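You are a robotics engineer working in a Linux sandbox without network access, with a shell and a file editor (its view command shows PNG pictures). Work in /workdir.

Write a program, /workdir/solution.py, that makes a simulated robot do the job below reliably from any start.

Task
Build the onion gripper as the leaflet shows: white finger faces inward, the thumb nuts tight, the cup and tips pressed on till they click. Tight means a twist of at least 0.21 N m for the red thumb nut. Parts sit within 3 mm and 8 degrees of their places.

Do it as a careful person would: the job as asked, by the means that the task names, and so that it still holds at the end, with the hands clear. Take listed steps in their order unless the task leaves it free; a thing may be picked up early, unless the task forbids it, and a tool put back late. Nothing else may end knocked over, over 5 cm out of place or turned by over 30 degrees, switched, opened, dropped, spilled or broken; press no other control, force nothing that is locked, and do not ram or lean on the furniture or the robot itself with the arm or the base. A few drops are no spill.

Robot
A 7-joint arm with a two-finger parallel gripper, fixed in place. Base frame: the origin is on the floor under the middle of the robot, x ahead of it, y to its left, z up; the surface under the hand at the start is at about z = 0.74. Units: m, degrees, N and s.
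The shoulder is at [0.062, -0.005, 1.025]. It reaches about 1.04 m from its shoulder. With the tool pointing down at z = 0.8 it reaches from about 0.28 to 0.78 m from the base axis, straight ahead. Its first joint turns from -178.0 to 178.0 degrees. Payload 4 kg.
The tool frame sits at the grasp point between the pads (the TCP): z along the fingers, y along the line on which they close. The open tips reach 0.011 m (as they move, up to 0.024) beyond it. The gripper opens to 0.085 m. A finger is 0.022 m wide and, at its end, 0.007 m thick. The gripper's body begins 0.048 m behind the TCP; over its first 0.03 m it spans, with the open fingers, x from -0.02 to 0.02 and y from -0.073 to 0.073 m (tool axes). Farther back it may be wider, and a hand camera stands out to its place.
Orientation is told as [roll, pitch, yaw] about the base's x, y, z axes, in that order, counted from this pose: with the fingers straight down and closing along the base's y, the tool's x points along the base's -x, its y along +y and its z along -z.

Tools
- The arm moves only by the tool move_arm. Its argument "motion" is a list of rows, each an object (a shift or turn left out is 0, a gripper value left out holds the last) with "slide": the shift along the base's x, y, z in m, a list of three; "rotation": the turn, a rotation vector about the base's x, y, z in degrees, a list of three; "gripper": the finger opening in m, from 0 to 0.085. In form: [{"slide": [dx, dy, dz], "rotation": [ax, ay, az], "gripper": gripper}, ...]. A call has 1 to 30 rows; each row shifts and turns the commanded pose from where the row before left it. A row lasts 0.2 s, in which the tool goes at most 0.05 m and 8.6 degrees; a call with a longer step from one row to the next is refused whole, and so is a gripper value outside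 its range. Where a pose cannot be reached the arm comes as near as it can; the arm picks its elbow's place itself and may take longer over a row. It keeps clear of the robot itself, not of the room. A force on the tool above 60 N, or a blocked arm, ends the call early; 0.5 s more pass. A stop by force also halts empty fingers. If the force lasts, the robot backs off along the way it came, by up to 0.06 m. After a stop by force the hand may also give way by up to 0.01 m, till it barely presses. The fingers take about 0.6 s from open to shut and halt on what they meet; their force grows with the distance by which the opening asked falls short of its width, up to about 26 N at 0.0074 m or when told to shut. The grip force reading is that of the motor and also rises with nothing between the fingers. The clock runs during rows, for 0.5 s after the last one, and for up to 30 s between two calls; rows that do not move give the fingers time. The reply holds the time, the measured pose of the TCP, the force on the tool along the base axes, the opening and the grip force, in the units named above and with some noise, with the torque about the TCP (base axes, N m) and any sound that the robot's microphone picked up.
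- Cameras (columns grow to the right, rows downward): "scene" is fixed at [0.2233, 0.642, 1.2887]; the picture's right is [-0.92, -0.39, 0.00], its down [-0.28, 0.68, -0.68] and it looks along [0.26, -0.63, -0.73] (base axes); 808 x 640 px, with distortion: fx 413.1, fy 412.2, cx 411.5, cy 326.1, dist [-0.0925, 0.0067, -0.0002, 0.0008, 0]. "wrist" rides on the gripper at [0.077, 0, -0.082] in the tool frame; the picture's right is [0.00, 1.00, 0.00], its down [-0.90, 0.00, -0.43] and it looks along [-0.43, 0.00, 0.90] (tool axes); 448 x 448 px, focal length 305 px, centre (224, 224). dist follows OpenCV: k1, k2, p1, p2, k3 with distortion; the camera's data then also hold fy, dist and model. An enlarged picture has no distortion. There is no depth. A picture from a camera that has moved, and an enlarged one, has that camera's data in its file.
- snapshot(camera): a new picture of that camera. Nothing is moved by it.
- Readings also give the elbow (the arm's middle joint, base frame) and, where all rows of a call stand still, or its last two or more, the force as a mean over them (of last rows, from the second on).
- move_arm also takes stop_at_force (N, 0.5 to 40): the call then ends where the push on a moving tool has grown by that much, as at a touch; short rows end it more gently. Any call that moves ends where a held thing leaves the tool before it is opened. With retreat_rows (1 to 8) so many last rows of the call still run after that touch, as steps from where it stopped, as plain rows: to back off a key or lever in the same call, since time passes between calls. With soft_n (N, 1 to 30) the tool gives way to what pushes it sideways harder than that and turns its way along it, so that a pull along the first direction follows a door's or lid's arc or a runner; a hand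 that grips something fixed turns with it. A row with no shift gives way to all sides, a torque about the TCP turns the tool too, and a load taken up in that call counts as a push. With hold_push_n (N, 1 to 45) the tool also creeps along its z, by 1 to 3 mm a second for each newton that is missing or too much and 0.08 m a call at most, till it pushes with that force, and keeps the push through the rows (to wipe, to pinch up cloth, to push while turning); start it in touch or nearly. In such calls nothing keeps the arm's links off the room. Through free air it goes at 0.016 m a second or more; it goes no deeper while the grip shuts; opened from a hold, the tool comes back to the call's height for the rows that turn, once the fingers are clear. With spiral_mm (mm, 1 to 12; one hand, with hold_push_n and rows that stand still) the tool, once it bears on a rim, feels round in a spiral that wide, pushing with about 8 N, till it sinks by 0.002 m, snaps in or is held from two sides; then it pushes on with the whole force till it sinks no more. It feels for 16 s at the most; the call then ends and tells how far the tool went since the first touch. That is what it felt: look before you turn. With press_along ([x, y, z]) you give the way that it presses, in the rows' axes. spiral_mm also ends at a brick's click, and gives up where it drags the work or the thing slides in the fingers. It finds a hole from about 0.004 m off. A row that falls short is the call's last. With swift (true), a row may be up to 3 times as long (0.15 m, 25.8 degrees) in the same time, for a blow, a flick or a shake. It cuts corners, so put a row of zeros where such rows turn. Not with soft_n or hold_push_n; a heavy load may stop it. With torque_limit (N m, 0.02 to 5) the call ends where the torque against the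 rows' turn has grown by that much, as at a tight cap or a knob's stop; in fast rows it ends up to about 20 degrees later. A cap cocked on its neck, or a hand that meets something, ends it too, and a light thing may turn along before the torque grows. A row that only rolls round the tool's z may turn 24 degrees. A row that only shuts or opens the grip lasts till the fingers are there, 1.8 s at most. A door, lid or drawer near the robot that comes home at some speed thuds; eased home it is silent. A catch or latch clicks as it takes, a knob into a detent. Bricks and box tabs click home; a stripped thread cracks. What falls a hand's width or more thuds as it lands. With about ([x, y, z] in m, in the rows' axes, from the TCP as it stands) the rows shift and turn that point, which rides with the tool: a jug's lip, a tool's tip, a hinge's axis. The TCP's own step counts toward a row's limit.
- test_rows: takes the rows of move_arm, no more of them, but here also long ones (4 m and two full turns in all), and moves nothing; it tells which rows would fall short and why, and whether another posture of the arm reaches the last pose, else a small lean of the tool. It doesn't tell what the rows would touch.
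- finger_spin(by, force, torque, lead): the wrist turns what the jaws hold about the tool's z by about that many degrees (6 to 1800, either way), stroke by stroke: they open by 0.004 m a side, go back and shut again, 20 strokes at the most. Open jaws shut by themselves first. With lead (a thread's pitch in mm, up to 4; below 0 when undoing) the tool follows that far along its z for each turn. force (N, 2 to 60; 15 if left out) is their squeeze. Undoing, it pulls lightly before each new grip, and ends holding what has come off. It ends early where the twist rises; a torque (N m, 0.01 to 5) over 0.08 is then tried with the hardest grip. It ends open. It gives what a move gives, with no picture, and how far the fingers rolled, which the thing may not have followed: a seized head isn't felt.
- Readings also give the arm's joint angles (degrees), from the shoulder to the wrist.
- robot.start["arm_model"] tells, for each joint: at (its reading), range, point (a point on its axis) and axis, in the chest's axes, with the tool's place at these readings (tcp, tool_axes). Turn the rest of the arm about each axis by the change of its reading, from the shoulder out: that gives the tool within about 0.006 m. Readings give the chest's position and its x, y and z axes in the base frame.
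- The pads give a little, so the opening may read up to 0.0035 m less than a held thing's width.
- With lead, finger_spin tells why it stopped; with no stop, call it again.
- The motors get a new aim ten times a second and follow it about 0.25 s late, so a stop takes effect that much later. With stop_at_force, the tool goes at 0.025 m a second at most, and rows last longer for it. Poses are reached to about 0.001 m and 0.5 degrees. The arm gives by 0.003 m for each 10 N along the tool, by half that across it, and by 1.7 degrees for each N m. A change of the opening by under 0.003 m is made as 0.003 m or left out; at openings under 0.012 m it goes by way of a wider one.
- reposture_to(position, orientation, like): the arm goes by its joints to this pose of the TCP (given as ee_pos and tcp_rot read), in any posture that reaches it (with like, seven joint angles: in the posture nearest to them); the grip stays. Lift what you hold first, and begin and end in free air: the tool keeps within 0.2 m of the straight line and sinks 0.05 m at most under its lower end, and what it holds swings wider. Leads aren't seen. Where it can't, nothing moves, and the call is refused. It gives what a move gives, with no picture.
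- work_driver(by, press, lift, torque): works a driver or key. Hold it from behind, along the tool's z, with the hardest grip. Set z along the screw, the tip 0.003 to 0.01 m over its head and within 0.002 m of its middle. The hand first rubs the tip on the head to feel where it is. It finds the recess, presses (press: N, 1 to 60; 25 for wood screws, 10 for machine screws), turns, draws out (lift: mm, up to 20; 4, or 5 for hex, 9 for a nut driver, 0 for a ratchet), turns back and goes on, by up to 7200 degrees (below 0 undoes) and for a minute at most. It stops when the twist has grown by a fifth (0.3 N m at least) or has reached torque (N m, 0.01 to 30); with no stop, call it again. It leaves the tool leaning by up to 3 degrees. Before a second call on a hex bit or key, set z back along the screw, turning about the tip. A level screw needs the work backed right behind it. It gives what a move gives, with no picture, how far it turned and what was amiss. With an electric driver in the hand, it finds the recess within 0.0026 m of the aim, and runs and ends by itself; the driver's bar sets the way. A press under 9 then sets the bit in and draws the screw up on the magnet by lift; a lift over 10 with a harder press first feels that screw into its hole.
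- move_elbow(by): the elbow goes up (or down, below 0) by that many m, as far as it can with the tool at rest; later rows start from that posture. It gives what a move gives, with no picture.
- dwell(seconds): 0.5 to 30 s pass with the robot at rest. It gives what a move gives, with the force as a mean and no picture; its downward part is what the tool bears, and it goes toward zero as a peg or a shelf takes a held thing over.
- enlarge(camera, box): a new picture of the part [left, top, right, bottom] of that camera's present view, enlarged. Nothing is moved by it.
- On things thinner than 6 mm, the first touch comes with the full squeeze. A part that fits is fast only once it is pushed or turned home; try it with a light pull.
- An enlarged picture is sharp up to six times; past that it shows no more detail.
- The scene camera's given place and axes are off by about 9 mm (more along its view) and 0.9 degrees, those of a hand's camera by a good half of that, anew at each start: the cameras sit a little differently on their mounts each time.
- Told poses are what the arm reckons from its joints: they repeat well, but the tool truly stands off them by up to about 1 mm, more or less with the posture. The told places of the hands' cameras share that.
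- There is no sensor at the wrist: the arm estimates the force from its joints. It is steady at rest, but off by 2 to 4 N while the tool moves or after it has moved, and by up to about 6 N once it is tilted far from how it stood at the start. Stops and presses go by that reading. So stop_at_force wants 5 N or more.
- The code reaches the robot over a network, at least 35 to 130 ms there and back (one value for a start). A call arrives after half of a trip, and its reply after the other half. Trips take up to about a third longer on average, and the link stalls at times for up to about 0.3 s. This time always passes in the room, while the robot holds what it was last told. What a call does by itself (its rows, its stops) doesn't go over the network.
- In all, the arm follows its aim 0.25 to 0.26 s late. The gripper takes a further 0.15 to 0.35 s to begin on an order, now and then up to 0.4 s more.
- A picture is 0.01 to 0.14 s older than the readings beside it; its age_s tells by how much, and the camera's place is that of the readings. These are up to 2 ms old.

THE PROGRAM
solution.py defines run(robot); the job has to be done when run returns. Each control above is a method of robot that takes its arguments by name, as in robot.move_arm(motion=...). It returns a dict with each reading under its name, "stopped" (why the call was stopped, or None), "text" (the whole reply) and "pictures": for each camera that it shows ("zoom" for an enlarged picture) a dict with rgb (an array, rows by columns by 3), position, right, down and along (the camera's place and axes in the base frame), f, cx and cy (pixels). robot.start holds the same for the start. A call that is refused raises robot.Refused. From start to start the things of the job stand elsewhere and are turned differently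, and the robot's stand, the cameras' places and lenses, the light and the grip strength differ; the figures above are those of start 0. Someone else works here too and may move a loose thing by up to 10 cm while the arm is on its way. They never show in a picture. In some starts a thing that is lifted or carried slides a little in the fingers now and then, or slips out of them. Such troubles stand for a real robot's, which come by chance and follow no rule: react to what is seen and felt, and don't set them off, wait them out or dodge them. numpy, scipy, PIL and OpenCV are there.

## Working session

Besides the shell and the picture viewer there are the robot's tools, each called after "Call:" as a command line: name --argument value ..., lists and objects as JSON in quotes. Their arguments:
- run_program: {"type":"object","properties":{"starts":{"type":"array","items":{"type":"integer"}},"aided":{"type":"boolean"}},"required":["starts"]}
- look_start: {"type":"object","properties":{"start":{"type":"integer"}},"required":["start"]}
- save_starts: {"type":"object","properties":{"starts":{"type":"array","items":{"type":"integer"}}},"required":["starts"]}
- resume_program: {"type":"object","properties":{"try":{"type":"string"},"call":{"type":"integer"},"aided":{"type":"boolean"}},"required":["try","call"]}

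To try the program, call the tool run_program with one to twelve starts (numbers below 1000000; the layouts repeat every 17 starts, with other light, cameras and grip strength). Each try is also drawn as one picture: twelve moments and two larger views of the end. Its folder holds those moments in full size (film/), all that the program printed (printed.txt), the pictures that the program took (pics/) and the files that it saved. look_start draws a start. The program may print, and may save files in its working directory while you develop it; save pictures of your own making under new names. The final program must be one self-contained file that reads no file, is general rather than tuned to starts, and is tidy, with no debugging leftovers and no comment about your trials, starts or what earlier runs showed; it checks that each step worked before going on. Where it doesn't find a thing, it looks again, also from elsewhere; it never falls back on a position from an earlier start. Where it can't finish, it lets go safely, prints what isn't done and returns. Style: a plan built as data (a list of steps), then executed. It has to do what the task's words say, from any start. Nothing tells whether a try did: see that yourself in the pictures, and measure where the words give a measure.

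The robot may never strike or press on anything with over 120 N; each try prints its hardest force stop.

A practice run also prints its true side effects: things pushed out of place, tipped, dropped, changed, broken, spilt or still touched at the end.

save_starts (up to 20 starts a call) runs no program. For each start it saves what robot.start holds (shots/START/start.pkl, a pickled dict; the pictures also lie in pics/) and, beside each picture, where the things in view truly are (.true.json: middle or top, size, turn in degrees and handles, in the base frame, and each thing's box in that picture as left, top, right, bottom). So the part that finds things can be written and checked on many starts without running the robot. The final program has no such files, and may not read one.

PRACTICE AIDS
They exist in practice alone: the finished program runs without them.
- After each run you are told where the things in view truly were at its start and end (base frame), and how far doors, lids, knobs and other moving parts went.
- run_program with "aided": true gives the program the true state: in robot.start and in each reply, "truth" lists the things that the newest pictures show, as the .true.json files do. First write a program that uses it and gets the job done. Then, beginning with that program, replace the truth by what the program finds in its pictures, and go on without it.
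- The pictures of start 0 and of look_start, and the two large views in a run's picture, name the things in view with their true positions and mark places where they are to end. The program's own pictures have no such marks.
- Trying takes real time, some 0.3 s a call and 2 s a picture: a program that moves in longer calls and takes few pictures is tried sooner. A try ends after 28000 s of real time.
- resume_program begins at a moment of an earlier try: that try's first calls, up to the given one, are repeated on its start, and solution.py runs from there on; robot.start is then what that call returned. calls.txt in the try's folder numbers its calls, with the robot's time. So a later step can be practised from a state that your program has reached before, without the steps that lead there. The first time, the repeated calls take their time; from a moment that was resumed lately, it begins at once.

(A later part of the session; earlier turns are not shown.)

View /workdir/pics/mont0.png

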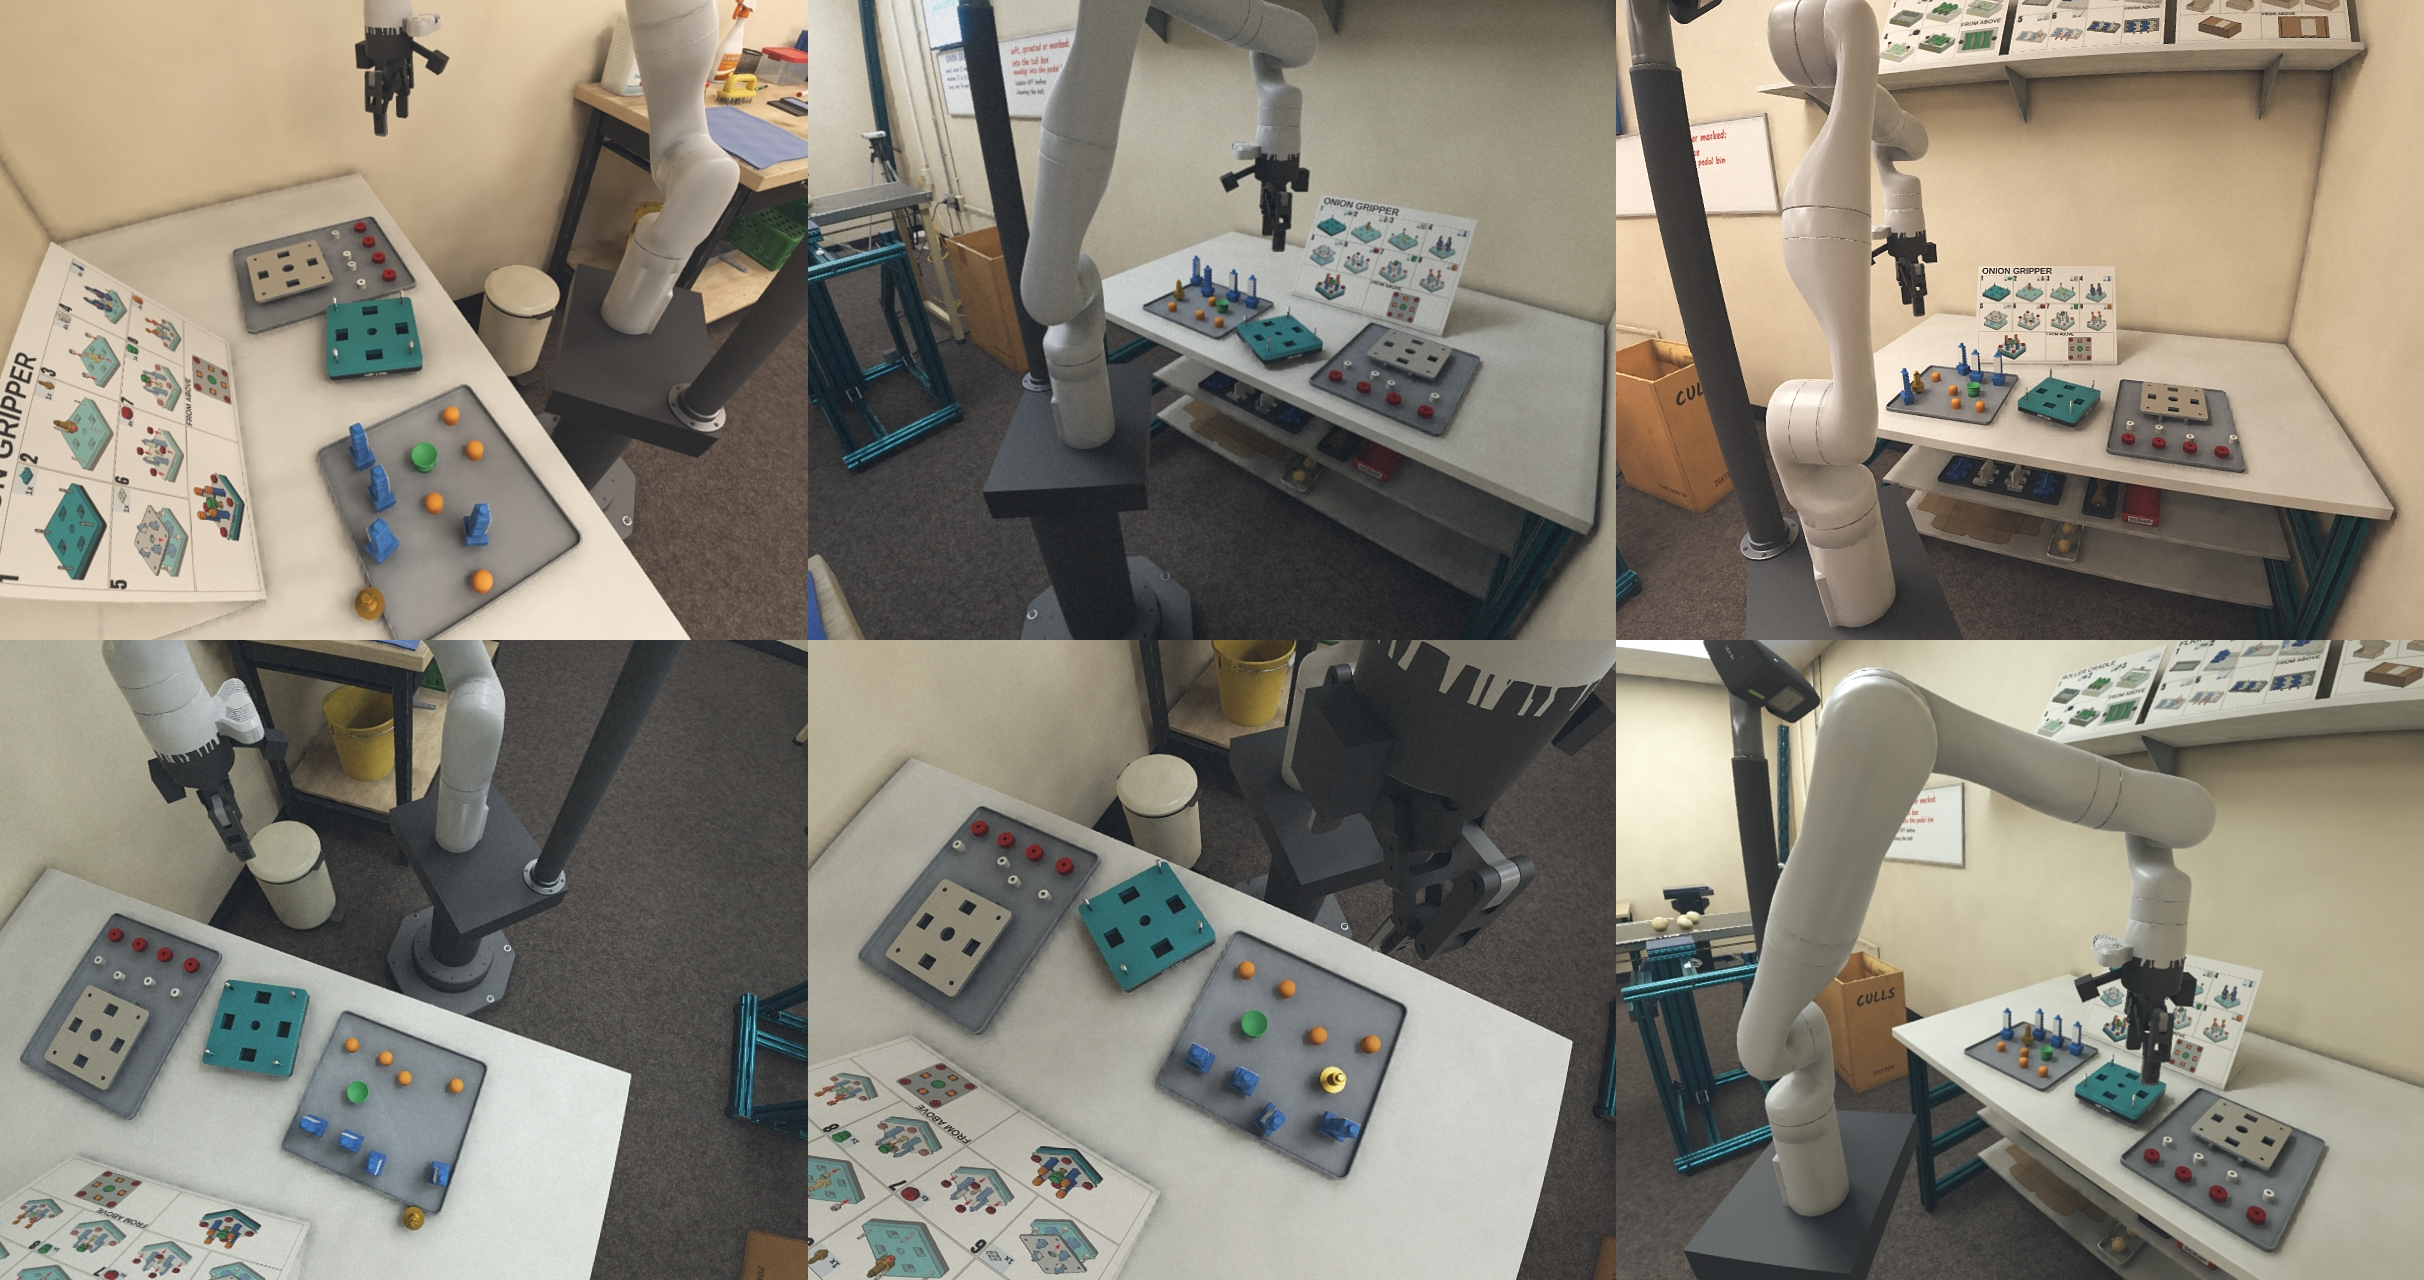

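View /workdir/pics/mont1.png

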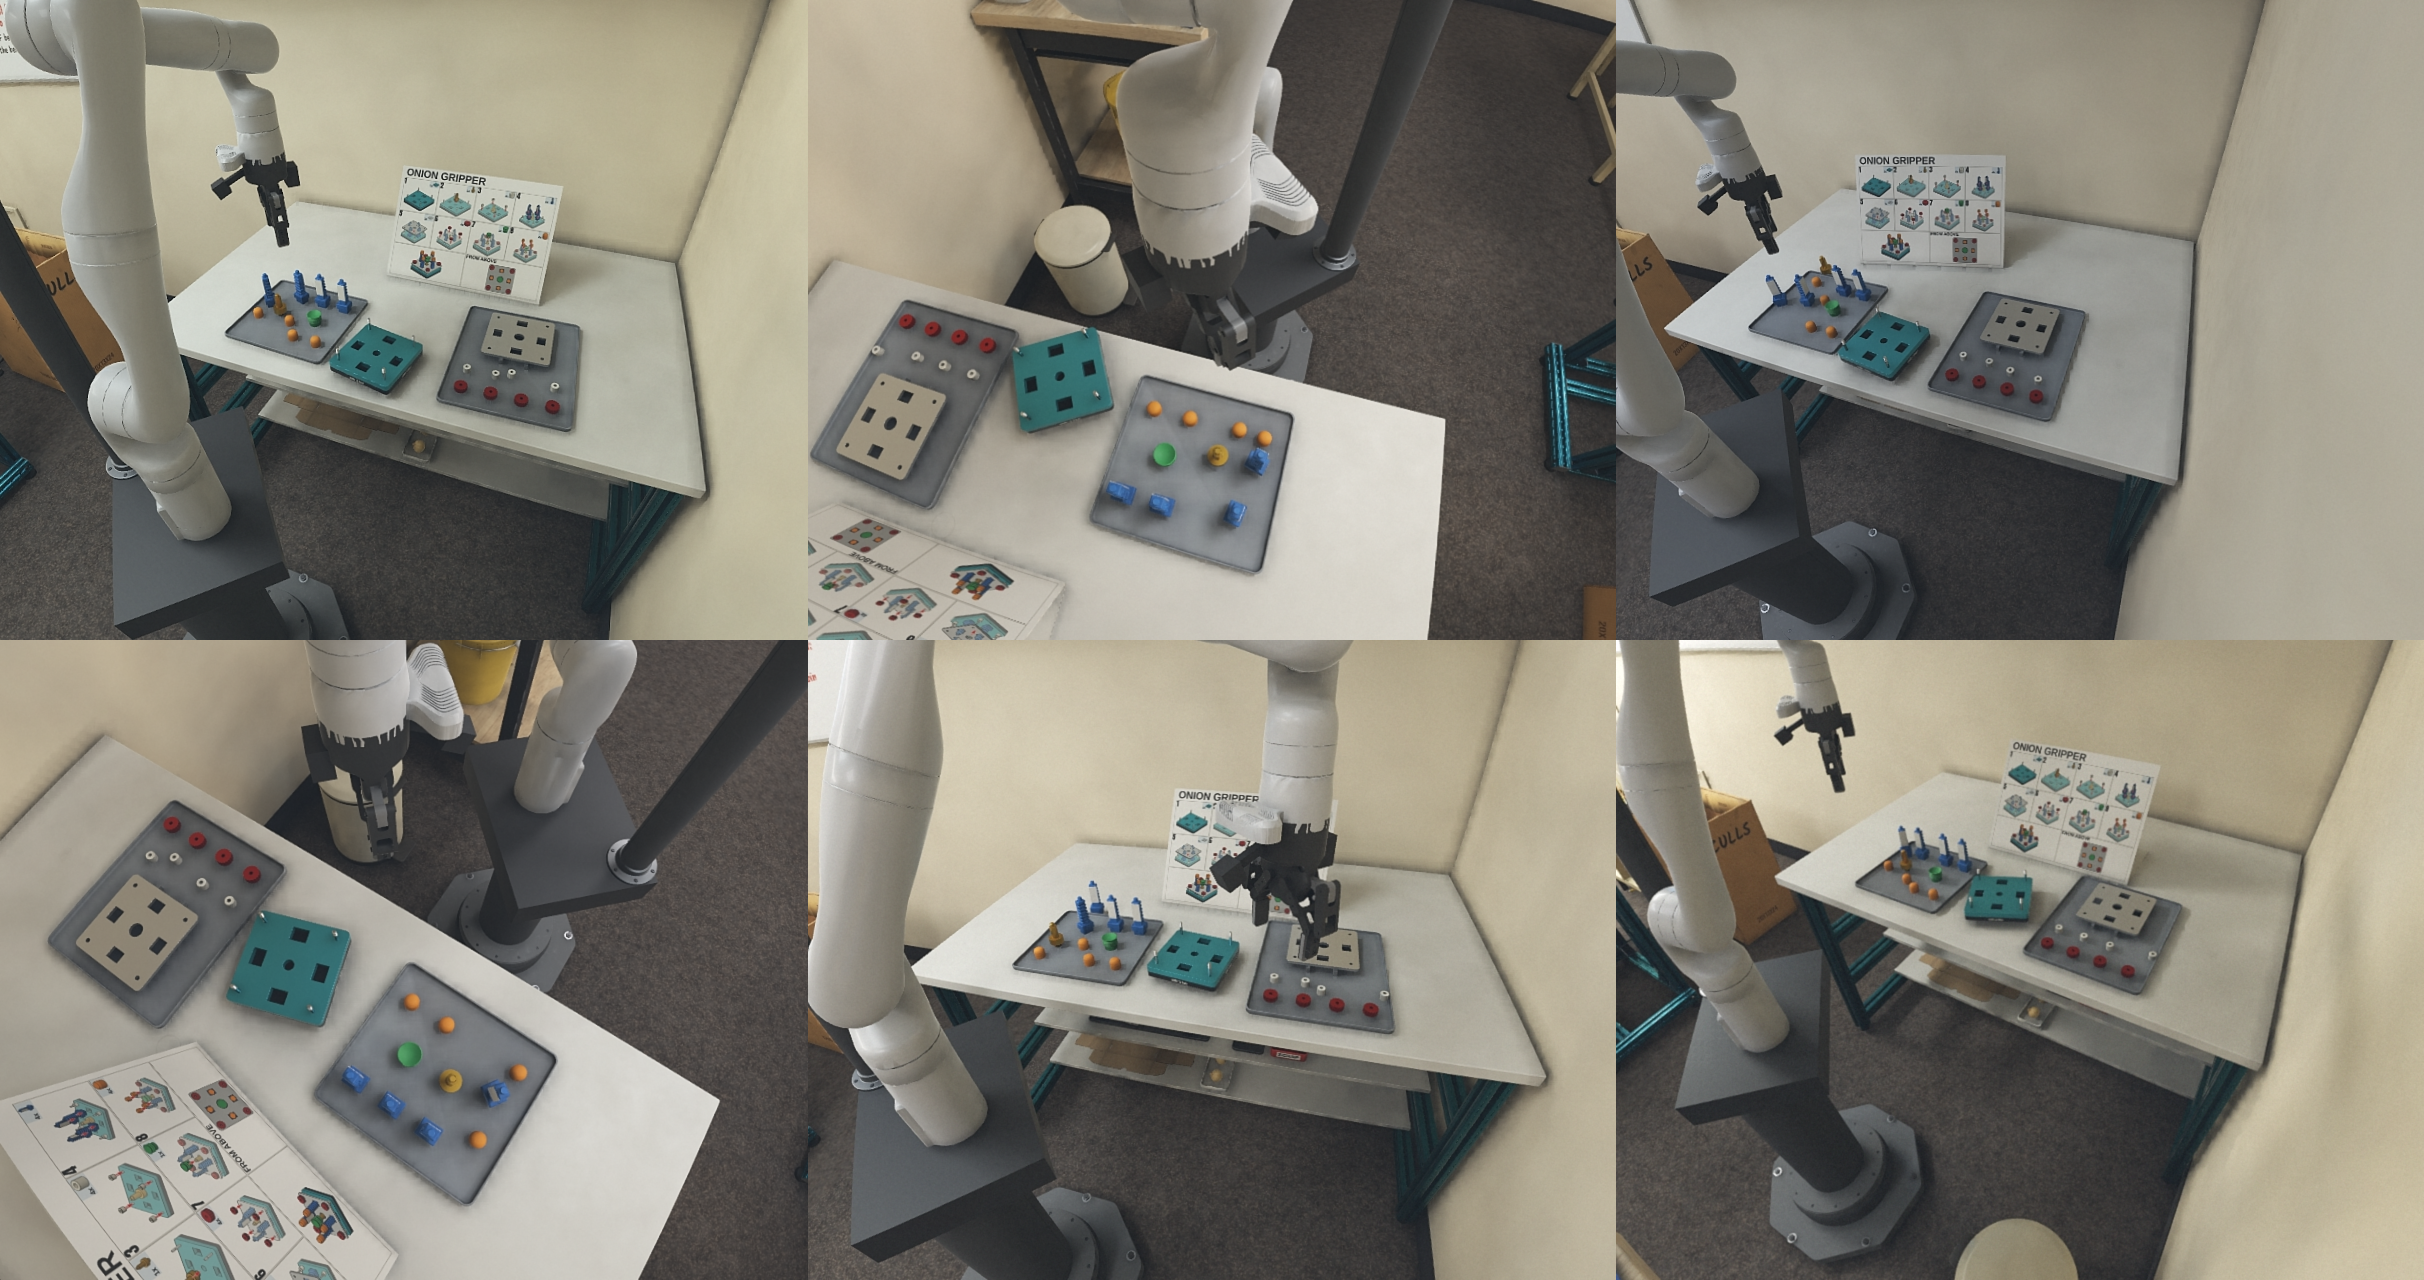

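View /workdir/pics/mont2.png

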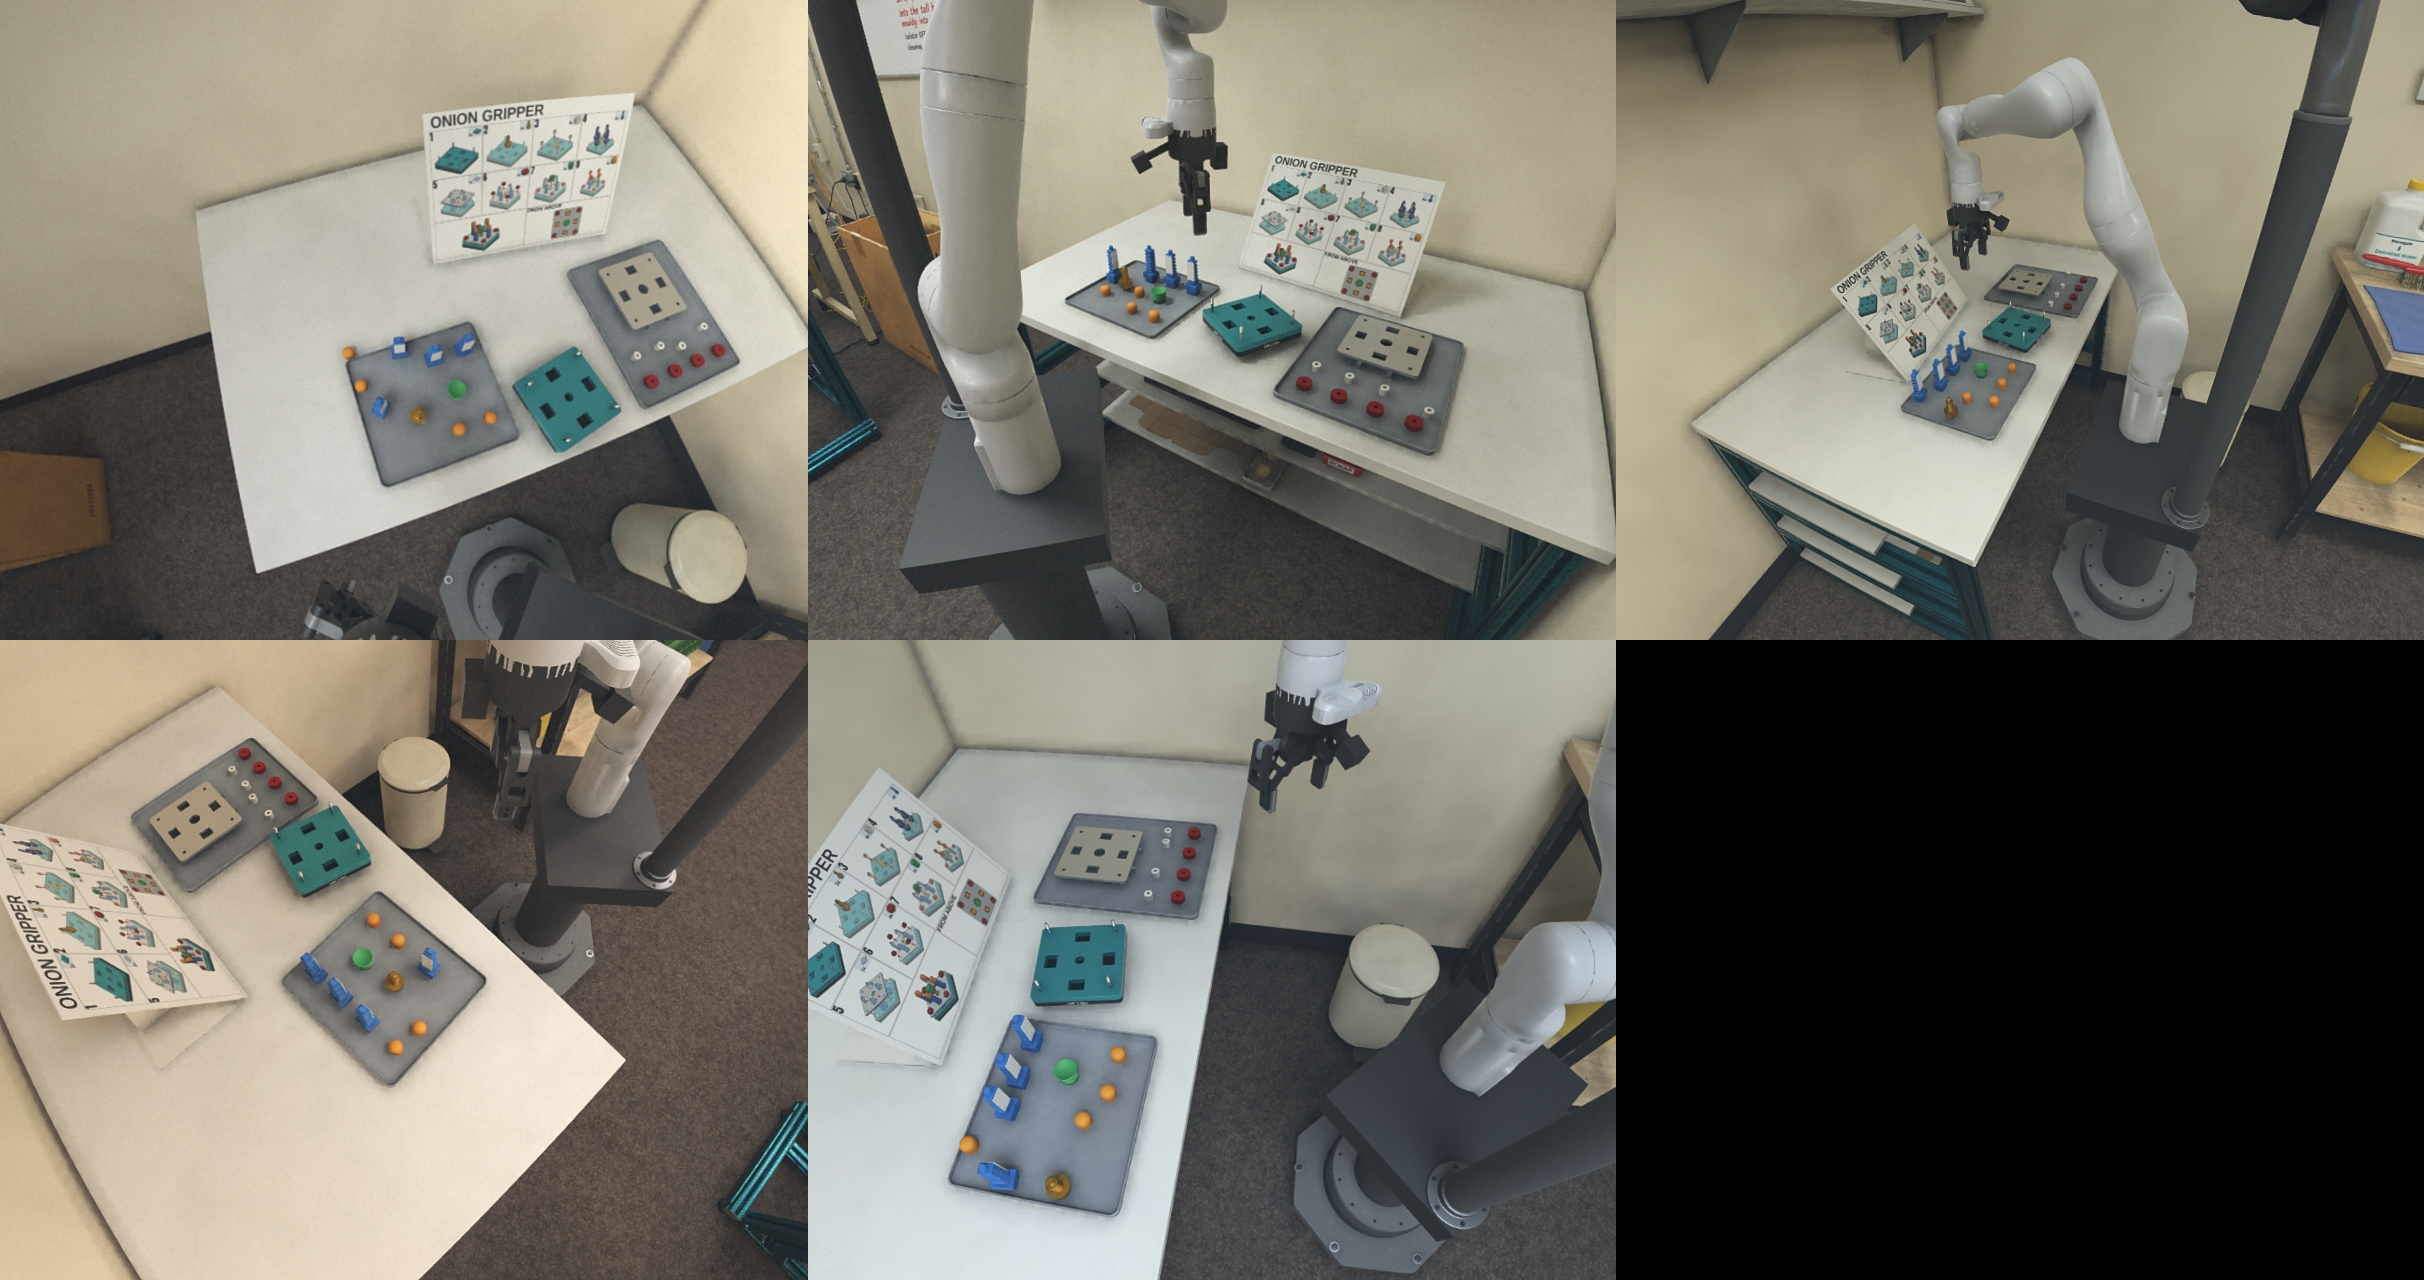

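```bash
cd /workdir; cat > solution.py <<'EOF'
import os, sys, time
import numpy as np
from PIL import Image
def run(robot):
    print(os.getcwd(), os.listdir('.'), [m for m in dir(robot) if not m.startswith('_')])
    for t in robot.start.get('truth', []): print(t)
    t0=time.time()
    r=robot.enlarge(camera='scene', box=[425,145,645,320]); print(r['text'], r['pictures'].keys(), {k:(v if k!='rgb' else v.shape) for k,v in r['pictures']['zoom'].items()}, time.time()-t0)
    r=robot.enlarge(camera='scene', box=[440,150,550,240])
    r=robot.enlarge(camera='scene', box=[535,160,645,250])
    r=robot.enlarge(camera='scene', box=[425,200,535,290])
    r=robot.enlarge(camera='scene', box=[520,220,630,320])
    r=robot.enlarge(camera='scene', box=[280,235,420,330])
    r=robot.enlarge(camera='scene', box=[385,275,505,370])
    r=robot.enlarge(camera='scene', box=[500,300,640,440])
    t0=time.time()
    r=robot.move_arm(motion=[{'slide':[0.0,0,0.01]}]); print(r['text'], r['pictures'].keys(), time.time()-t0)
    t0=time.time()
    r=robot.snapshot(camera='wrist'); print(r['text'], r['pictures'].keys(), time.time()-t0)
    t0=time.time()
    r=robot.enlarge(camera='wrist', box=[100,100,300,300]); print(r['text'], {k:(v if k!='rgb' else v.shape) for k,v in r['pictures']['zoom'].items()}, time.time()-t0)
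    r=robot.test_rows(motion=[{'slide':[0.5,0,-0.2]}]); print(r)
EOF
```

```text
(no output)
```

Call:
run_program --starts '[13]' --aided true

```text
start 13: the program ran to its end; ended at 2 s after 12 calls; force stops 0; side effects: none; picture: runs/002_start13/film.png
truly, at the start (base frame, m): gripper palm middle [0.473, 0.261, 0.774], turned -165.0 degrees; bellows finger middle [0.302, 0.524, 0.791], turned 126.0 degrees; bellows finger middle [0.215, 0.545, 0.791], turned 45.0 degrees; bellows finger middle [0.346, 0.486, 0.791], turned -47.0 degrees; bellows finger middle [0.389, 0.441, 0.791], turned -47.0 degrees; spacer sleeve middle [0.551, 0.111, 0.751], turned -45.0 degrees; spacer sleeve middle [0.595, 0.067, 0.751], turned -45.0 degrees; spacer sleeve middle [0.639, 0.023, 0.751], turned -45.0 degrees; spacer sleeve middle [0.681, -0.046, 0.751], turned -133.0 degrees; suction stem middle [0.239, 0.496, 0.775], turned -47.0 degrees; clamp plate middle [0.705, 0.133, 0.761], turned -45.0 degrees; red thumb nut middle [0.511, 0.069, 0.752], turned -45.0 degrees; finger tip middle [0.266, 0.457, 0.756], turned 67.0 degrees; red thumb nut middle [0.554, 0.026, 0.752], turned -45.0 degrees; finger tip middle [0.19, 0.483, 0.756], turned -37.0 degrees; red thumb nut middle [0.598, -0.018, 0.752], turned -45.0 degrees
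truly, at the end (base frame, m): gripper palm middle [0.473, 0.261, 0.774], turned -165.0 degrees; bellows finger middle [0.302, 0.524, 0.791], turned 126.0 degrees; bellows finger middle [0.215, 0.545, 0.791], turned 45.0 degrees; bellows finger middle [0.346, 0.486, 0.791], turned -47.0 degrees; bellows finger middle [0.389, 0.441, 0.791], turned -47.0 degrees; spacer sleeve middle [0.551, 0.111, 0.751], turned -45.0 degrees; spacer sleeve middle [0.595, 0.067, 0.751], turned -45.0 degrees; spacer sleeve middle [0.639, 0.023, 0.751], turned -45.0 degrees; spacer sleeve middle [0.681, -0.046, 0.751], turned -133.0 degrees; suction stem middle [0.239, 0.496, 0.775], turned -47.0 degrees; clamp plate middle [0.705, 0.133, 0.761], turned -45.0 degrees; red thumb nut middle [0.511, 0.069, 0.752], turned -45.0 degrees; finger tip middle [0.266, 0.457, 0.756], turned 67.0 degrees; red thumb nut middle [0.554, 0.026, 0.752], turned -45.0 degrees; finger tip middle [0.19, 0.483, 0.756], turned -37.0 degrees; red thumb nut middle [0.598, -0.018, 0.752], turned -45.0 degrees
ort': 'row 1 (row 1: joint 4 at its end (1 is at the shoulder); short by 0.134 m and 0.0 degrees; no clear posture reaches the last pose from here)', 'truth': [{'name': 'gripper palm', 'centre': [0.473, 0.261, 0.774], 'size': [0.15, 0.15, 0.068], 'yaw': -165.0, 'tilt': 0, 'foot_top_z': [0.74, 0.808]}, {'name': 'bellows finger', 'centre': [0.302, 0.524, 0.791], 'size': [0.032, 0.026, 0.094], 'yaw': 126.0, 'tilt': 0, 'foot_top_z': [0.744, 0.838]}, {'name': 'bellows finger', 'centre': [0.215, 0.545, 0.791], 'size': [0.032, 0.026, 0.094], 'yaw': 45.0, 'tilt': 0, 'foot_top_z': [0.744, 0.838]}, {'name': 'bellows finger', 'centre': [0.346, 0.486, 0.791], 'size': [0.032, 0.026, 0.094], 'yaw': -47.0, 'tilt': 0, 'foot_top_z':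 [0.744, 0.838]}, {'name': 'bellows finger', 'centre': [0.389, 0.441, 0.791], 'size': [0.032, 0.026, 0.094], 'yaw': -47.0, 'tilt': 0, 'foot_top_z': [0.744, 0.838]}, {'name': 'spacer sleeve', 'centre': [0.551, 0.111, 0.751], 'size': [0.016, 0.016, 0.014], 'yaw': -45.0, 'tilt': 0, 'foot_top_z': [0.744, 0.758]}, {'name': 'spacer sleeve', 'centre': [0.595, 0.067, 0.751], 'size': [0.016, 0.016, 0.014], 'yaw': -45.0, 'tilt': 0, 'foot_top_z': [0.744, 0.758]}, {'name': 'spacer sleeve', 'centre': [0.639, 0.023, 0.751], 'size': [0.016, 0.016, 0.014], 'yaw': -45.0, 'tilt': 0, 'foot_top_z': [0.744, 0.758]}, {'name': 'spacer sleeve', 'centre': [0.681, -0.046, 0.751], 'size': [0.016, 0.016, 0.014], 'yaw': -133.0, 'tilt': 0, 'foot_top_z': [0.744, 0.758]}, {'name': 'suction stem', 'centre': [0.239, 0.496, 0.775], 'size': [0.032, 0.032, 0.062], 'yaw': -47.0, 'tilt': 0, 'foot_top_z': [0.744, 0.806]}, {'name': 'clamp plate', 'centre': [0.705, 0.133, 0.761], 'size': [0.15, 0.15, 0.006], 'yaw': -45.0, 'tilt': 0, 'foot_top_z': [0.758, 0.764]}, {'name': 'red thumb nut', 'centre': [0.511, 0.069, 0.752], 'size': [0.028, 0.028, 0.016], 'yaw': -45.0, 'tilt': 0, 'foot_top_z': [0.744, 0.76]}, {'name': 'finger tip', 'centre': [0.266, 0.457, 0.756], 'size': [0.023, 0.023, 0.024], 'yaw': 67.0, 'tilt': 0, 'foot_top_z': [0.744, 0.767]}, {'name': 'red thumb nut', 'centre': [0.554, 0.026, 0.752], 'size': [0.028, 0.028, 0.016], 'yaw': -45.0, 'tilt': 0, 'foot_top_z': [0.744, 0.76]}, {'name': 'finger tip', 'centre': [0.19, 0.483, 0.756], 'size': [0.023, 0.023, 0.024], 'yaw': -37.0, 'tilt': 0, 'foot_top_z': [0.744, 0.767]}, {'name': 'red thumb nut', 'centre': [0.598, -0.018, 0.752], 'size': [0.028, 0.028, 0.016], 'yaw': -45.0, 'tilt': 0, 'foot_top_z': [0.744, 0.76]}], 'pictures': {}}
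```

```bash
cd /workdir; ls -R runs/002_start13; cut -c1-700 runs/002_start13/printed.txt | grep -v "^{'name" | head -120; cat runs/002_start13/calls.txt
```

```text
runs/002_start13:
calls.txt
film
film.png
pics
printed.txt
solution.py

runs/002_start13/film:
00_0s.png
01_0s.png
02_0s.png
03_0s.png
04_0s.png
05_0s.png
06_2s.png
07_2s.png
08_2s.png
09_2s.png
10_2s.png
11_2s.png

runs/002_start13/pics:
000_scene.json
000_scene.png
000_wrist.json
000_wrist.png
001_zoom.json
001_zoom.png
002_zoom.json
002_zoom.png
003_zoom.json
003_zoom.png
004_zoom.json
004_zoom.png
005_zoom.json
005_zoom.png
006_zoom.json
006_zoom.png
007_zoom.json
007_zoom.png
008_zoom.json
008_zoom.png
010_wrist.json
010_wrist.png
011_zoom.json
011_zoom.png
/workdir/runs/002_start13 ['.link', 'solution.py', 'printed.txt', 'pics'] ['Refused', 'start']
3.51 times; it has an f, cx and cy of its own dict_keys(['zoom']) {'position': array([ 0.2223, -0.4896,  1.2841]), 'right': array([ 0.9765, -0.2155,  0.    ]), 'down': array([-0.1187, -0.5381, -0.8345]), 'along': array([ 0.1798,  0.8149, -0.5511]), 'f': 1612.2, 'cx': -46.0, 'cy': 662.7, 'age_s': 0.1, 'rgb': (641, 808, 3)} 0.7335116863250732
clock: 1.6
ee_pos: [0.3615, 0.2529, 1.0075]
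tcp_rot: [0.0, -0.1, 0.0]
contact_force: [1.1, 0.3, -1.4]
moment: [-0.07, 0.14, -0.01]
grip_width: 0.0853
finger_force: 0.1
joint angles: [28.7, 14.7, -14.1, 97.4, 3.8, 68.4, 136.3]
elbow: [0.155, 0.0461, 1.432]
joints allow a turn about the tool's z of: [360.0, -40.0]
chest position: [-0.0001, -0.0001, 1.0246]
chest axes: [[1.0, 0.0, 0.0], [0.0, 1.0, 0.0], [0.0, 0.0, 1.0]] dict_keys([]) 0.2385246753692627
taken dict_keys(['wrist']) 0.3250136375427246
2.24 times; it has an f, cx and cy of its own {'position': array([0.2844, 0.2527, 1.0894]), 'right': array([1.e-04, 1.e+00, 5.e-04]), 'down': array([ 9.030e-01, -2.000e-04,  4.296e-01]), 'along': array([ 4.296e-01,  5.000e-04, -9.030e-01]), 'f': 682.7, 'cx': 277.8, 'cy': 277.8, 'age_s': 0.035, 'rgb': (448, 448, 3)} 0.2670259475708008
{'stopped': None, 'text': 'would fall short: row 1 (row 1: joint 4 at its end (1 is at the shoulder); short by 0.134 m and 0.0 degrees; no clear posture reaches the last pose from here)', 'would fall short': 'row 1 (row 1: joint 4 at its end (1 is at the shoulder); short by 0.134 m and 0.0 degrees; no clear posture reaches the last pose from here)', 'truth': [{'name': 'gripper palm', 'centre': [0.473, 0.261, 0.774], 'size': [0.15, 0.15, 0.068], 'yaw': -165.0, 'tilt': 0, 'foot_top_z': [0.74, 0.808]}, {'name': 'bellows finger', 'centre': [0.302, 0.524, 0.791], 'size': [0.032, 0.026, 0.094], 'yaw': 126.0, 'tilt': 0, 'foot_top_z': [0.744, 0.838]}, {'name': 'bellows finger', 'centre': [0.215, 0.5
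1 0.1 s enlarge
2 0.2 s enlarge
3 0.3 s enlarge
4 0.4 s enlarge
5 0.5 s enlarge
6 0.6 s enlarge
7 0.7 s enlarge
8 0.8 s enlarge
9 1.6 s move_arm
10 1.7 s snapshot
11 1.8 s enlarge
12 1.9 s test_rows
```

View /workdir/runs/002_start13/pics/001_zoom.png

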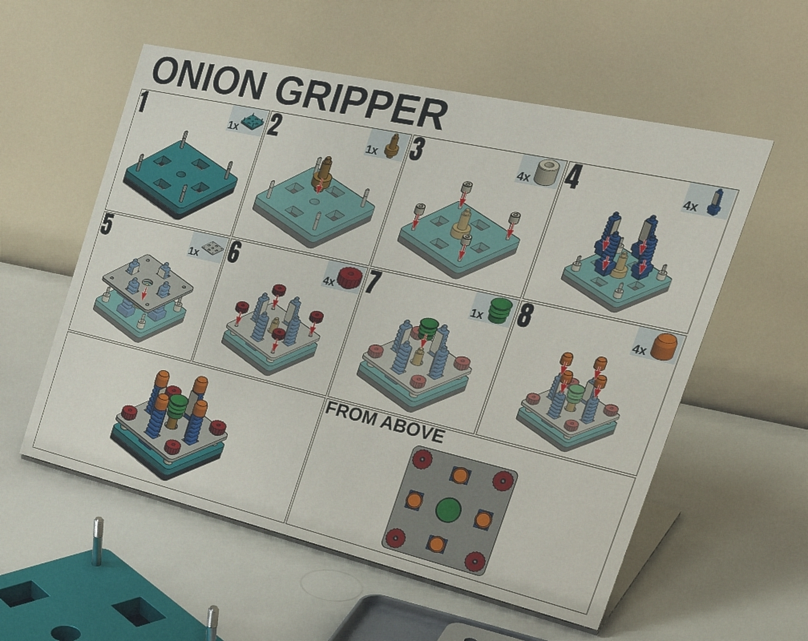

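```bash
cd /workdir; cat > mont.py <<'EOF'
import sys
from PIL import Image
out=sys.argv[1]; n=int(sys.argv[2]); fs=sys.argv[3:]
ims=[Image.open(f).convert('RGB') for f in fs]
w=max(i.width for i in ims); h=max(i.height for i in ims)
W=Image.new('RGB',(w*n,h*((len(ims)+n-1)//n)))
for i,im in enumerate(ims): W.paste(im,((i%n)*w,(i//n)*h))
W.save(out)
EOF
python3 mont.py pics/a.png 2 runs/002_start13/pics/00[2-5]_zoom.png;python3 mont.py pics/b.png 2 runs/002_start13/pics/00[6-8]_zoom.png
```

```text
(no output)
```

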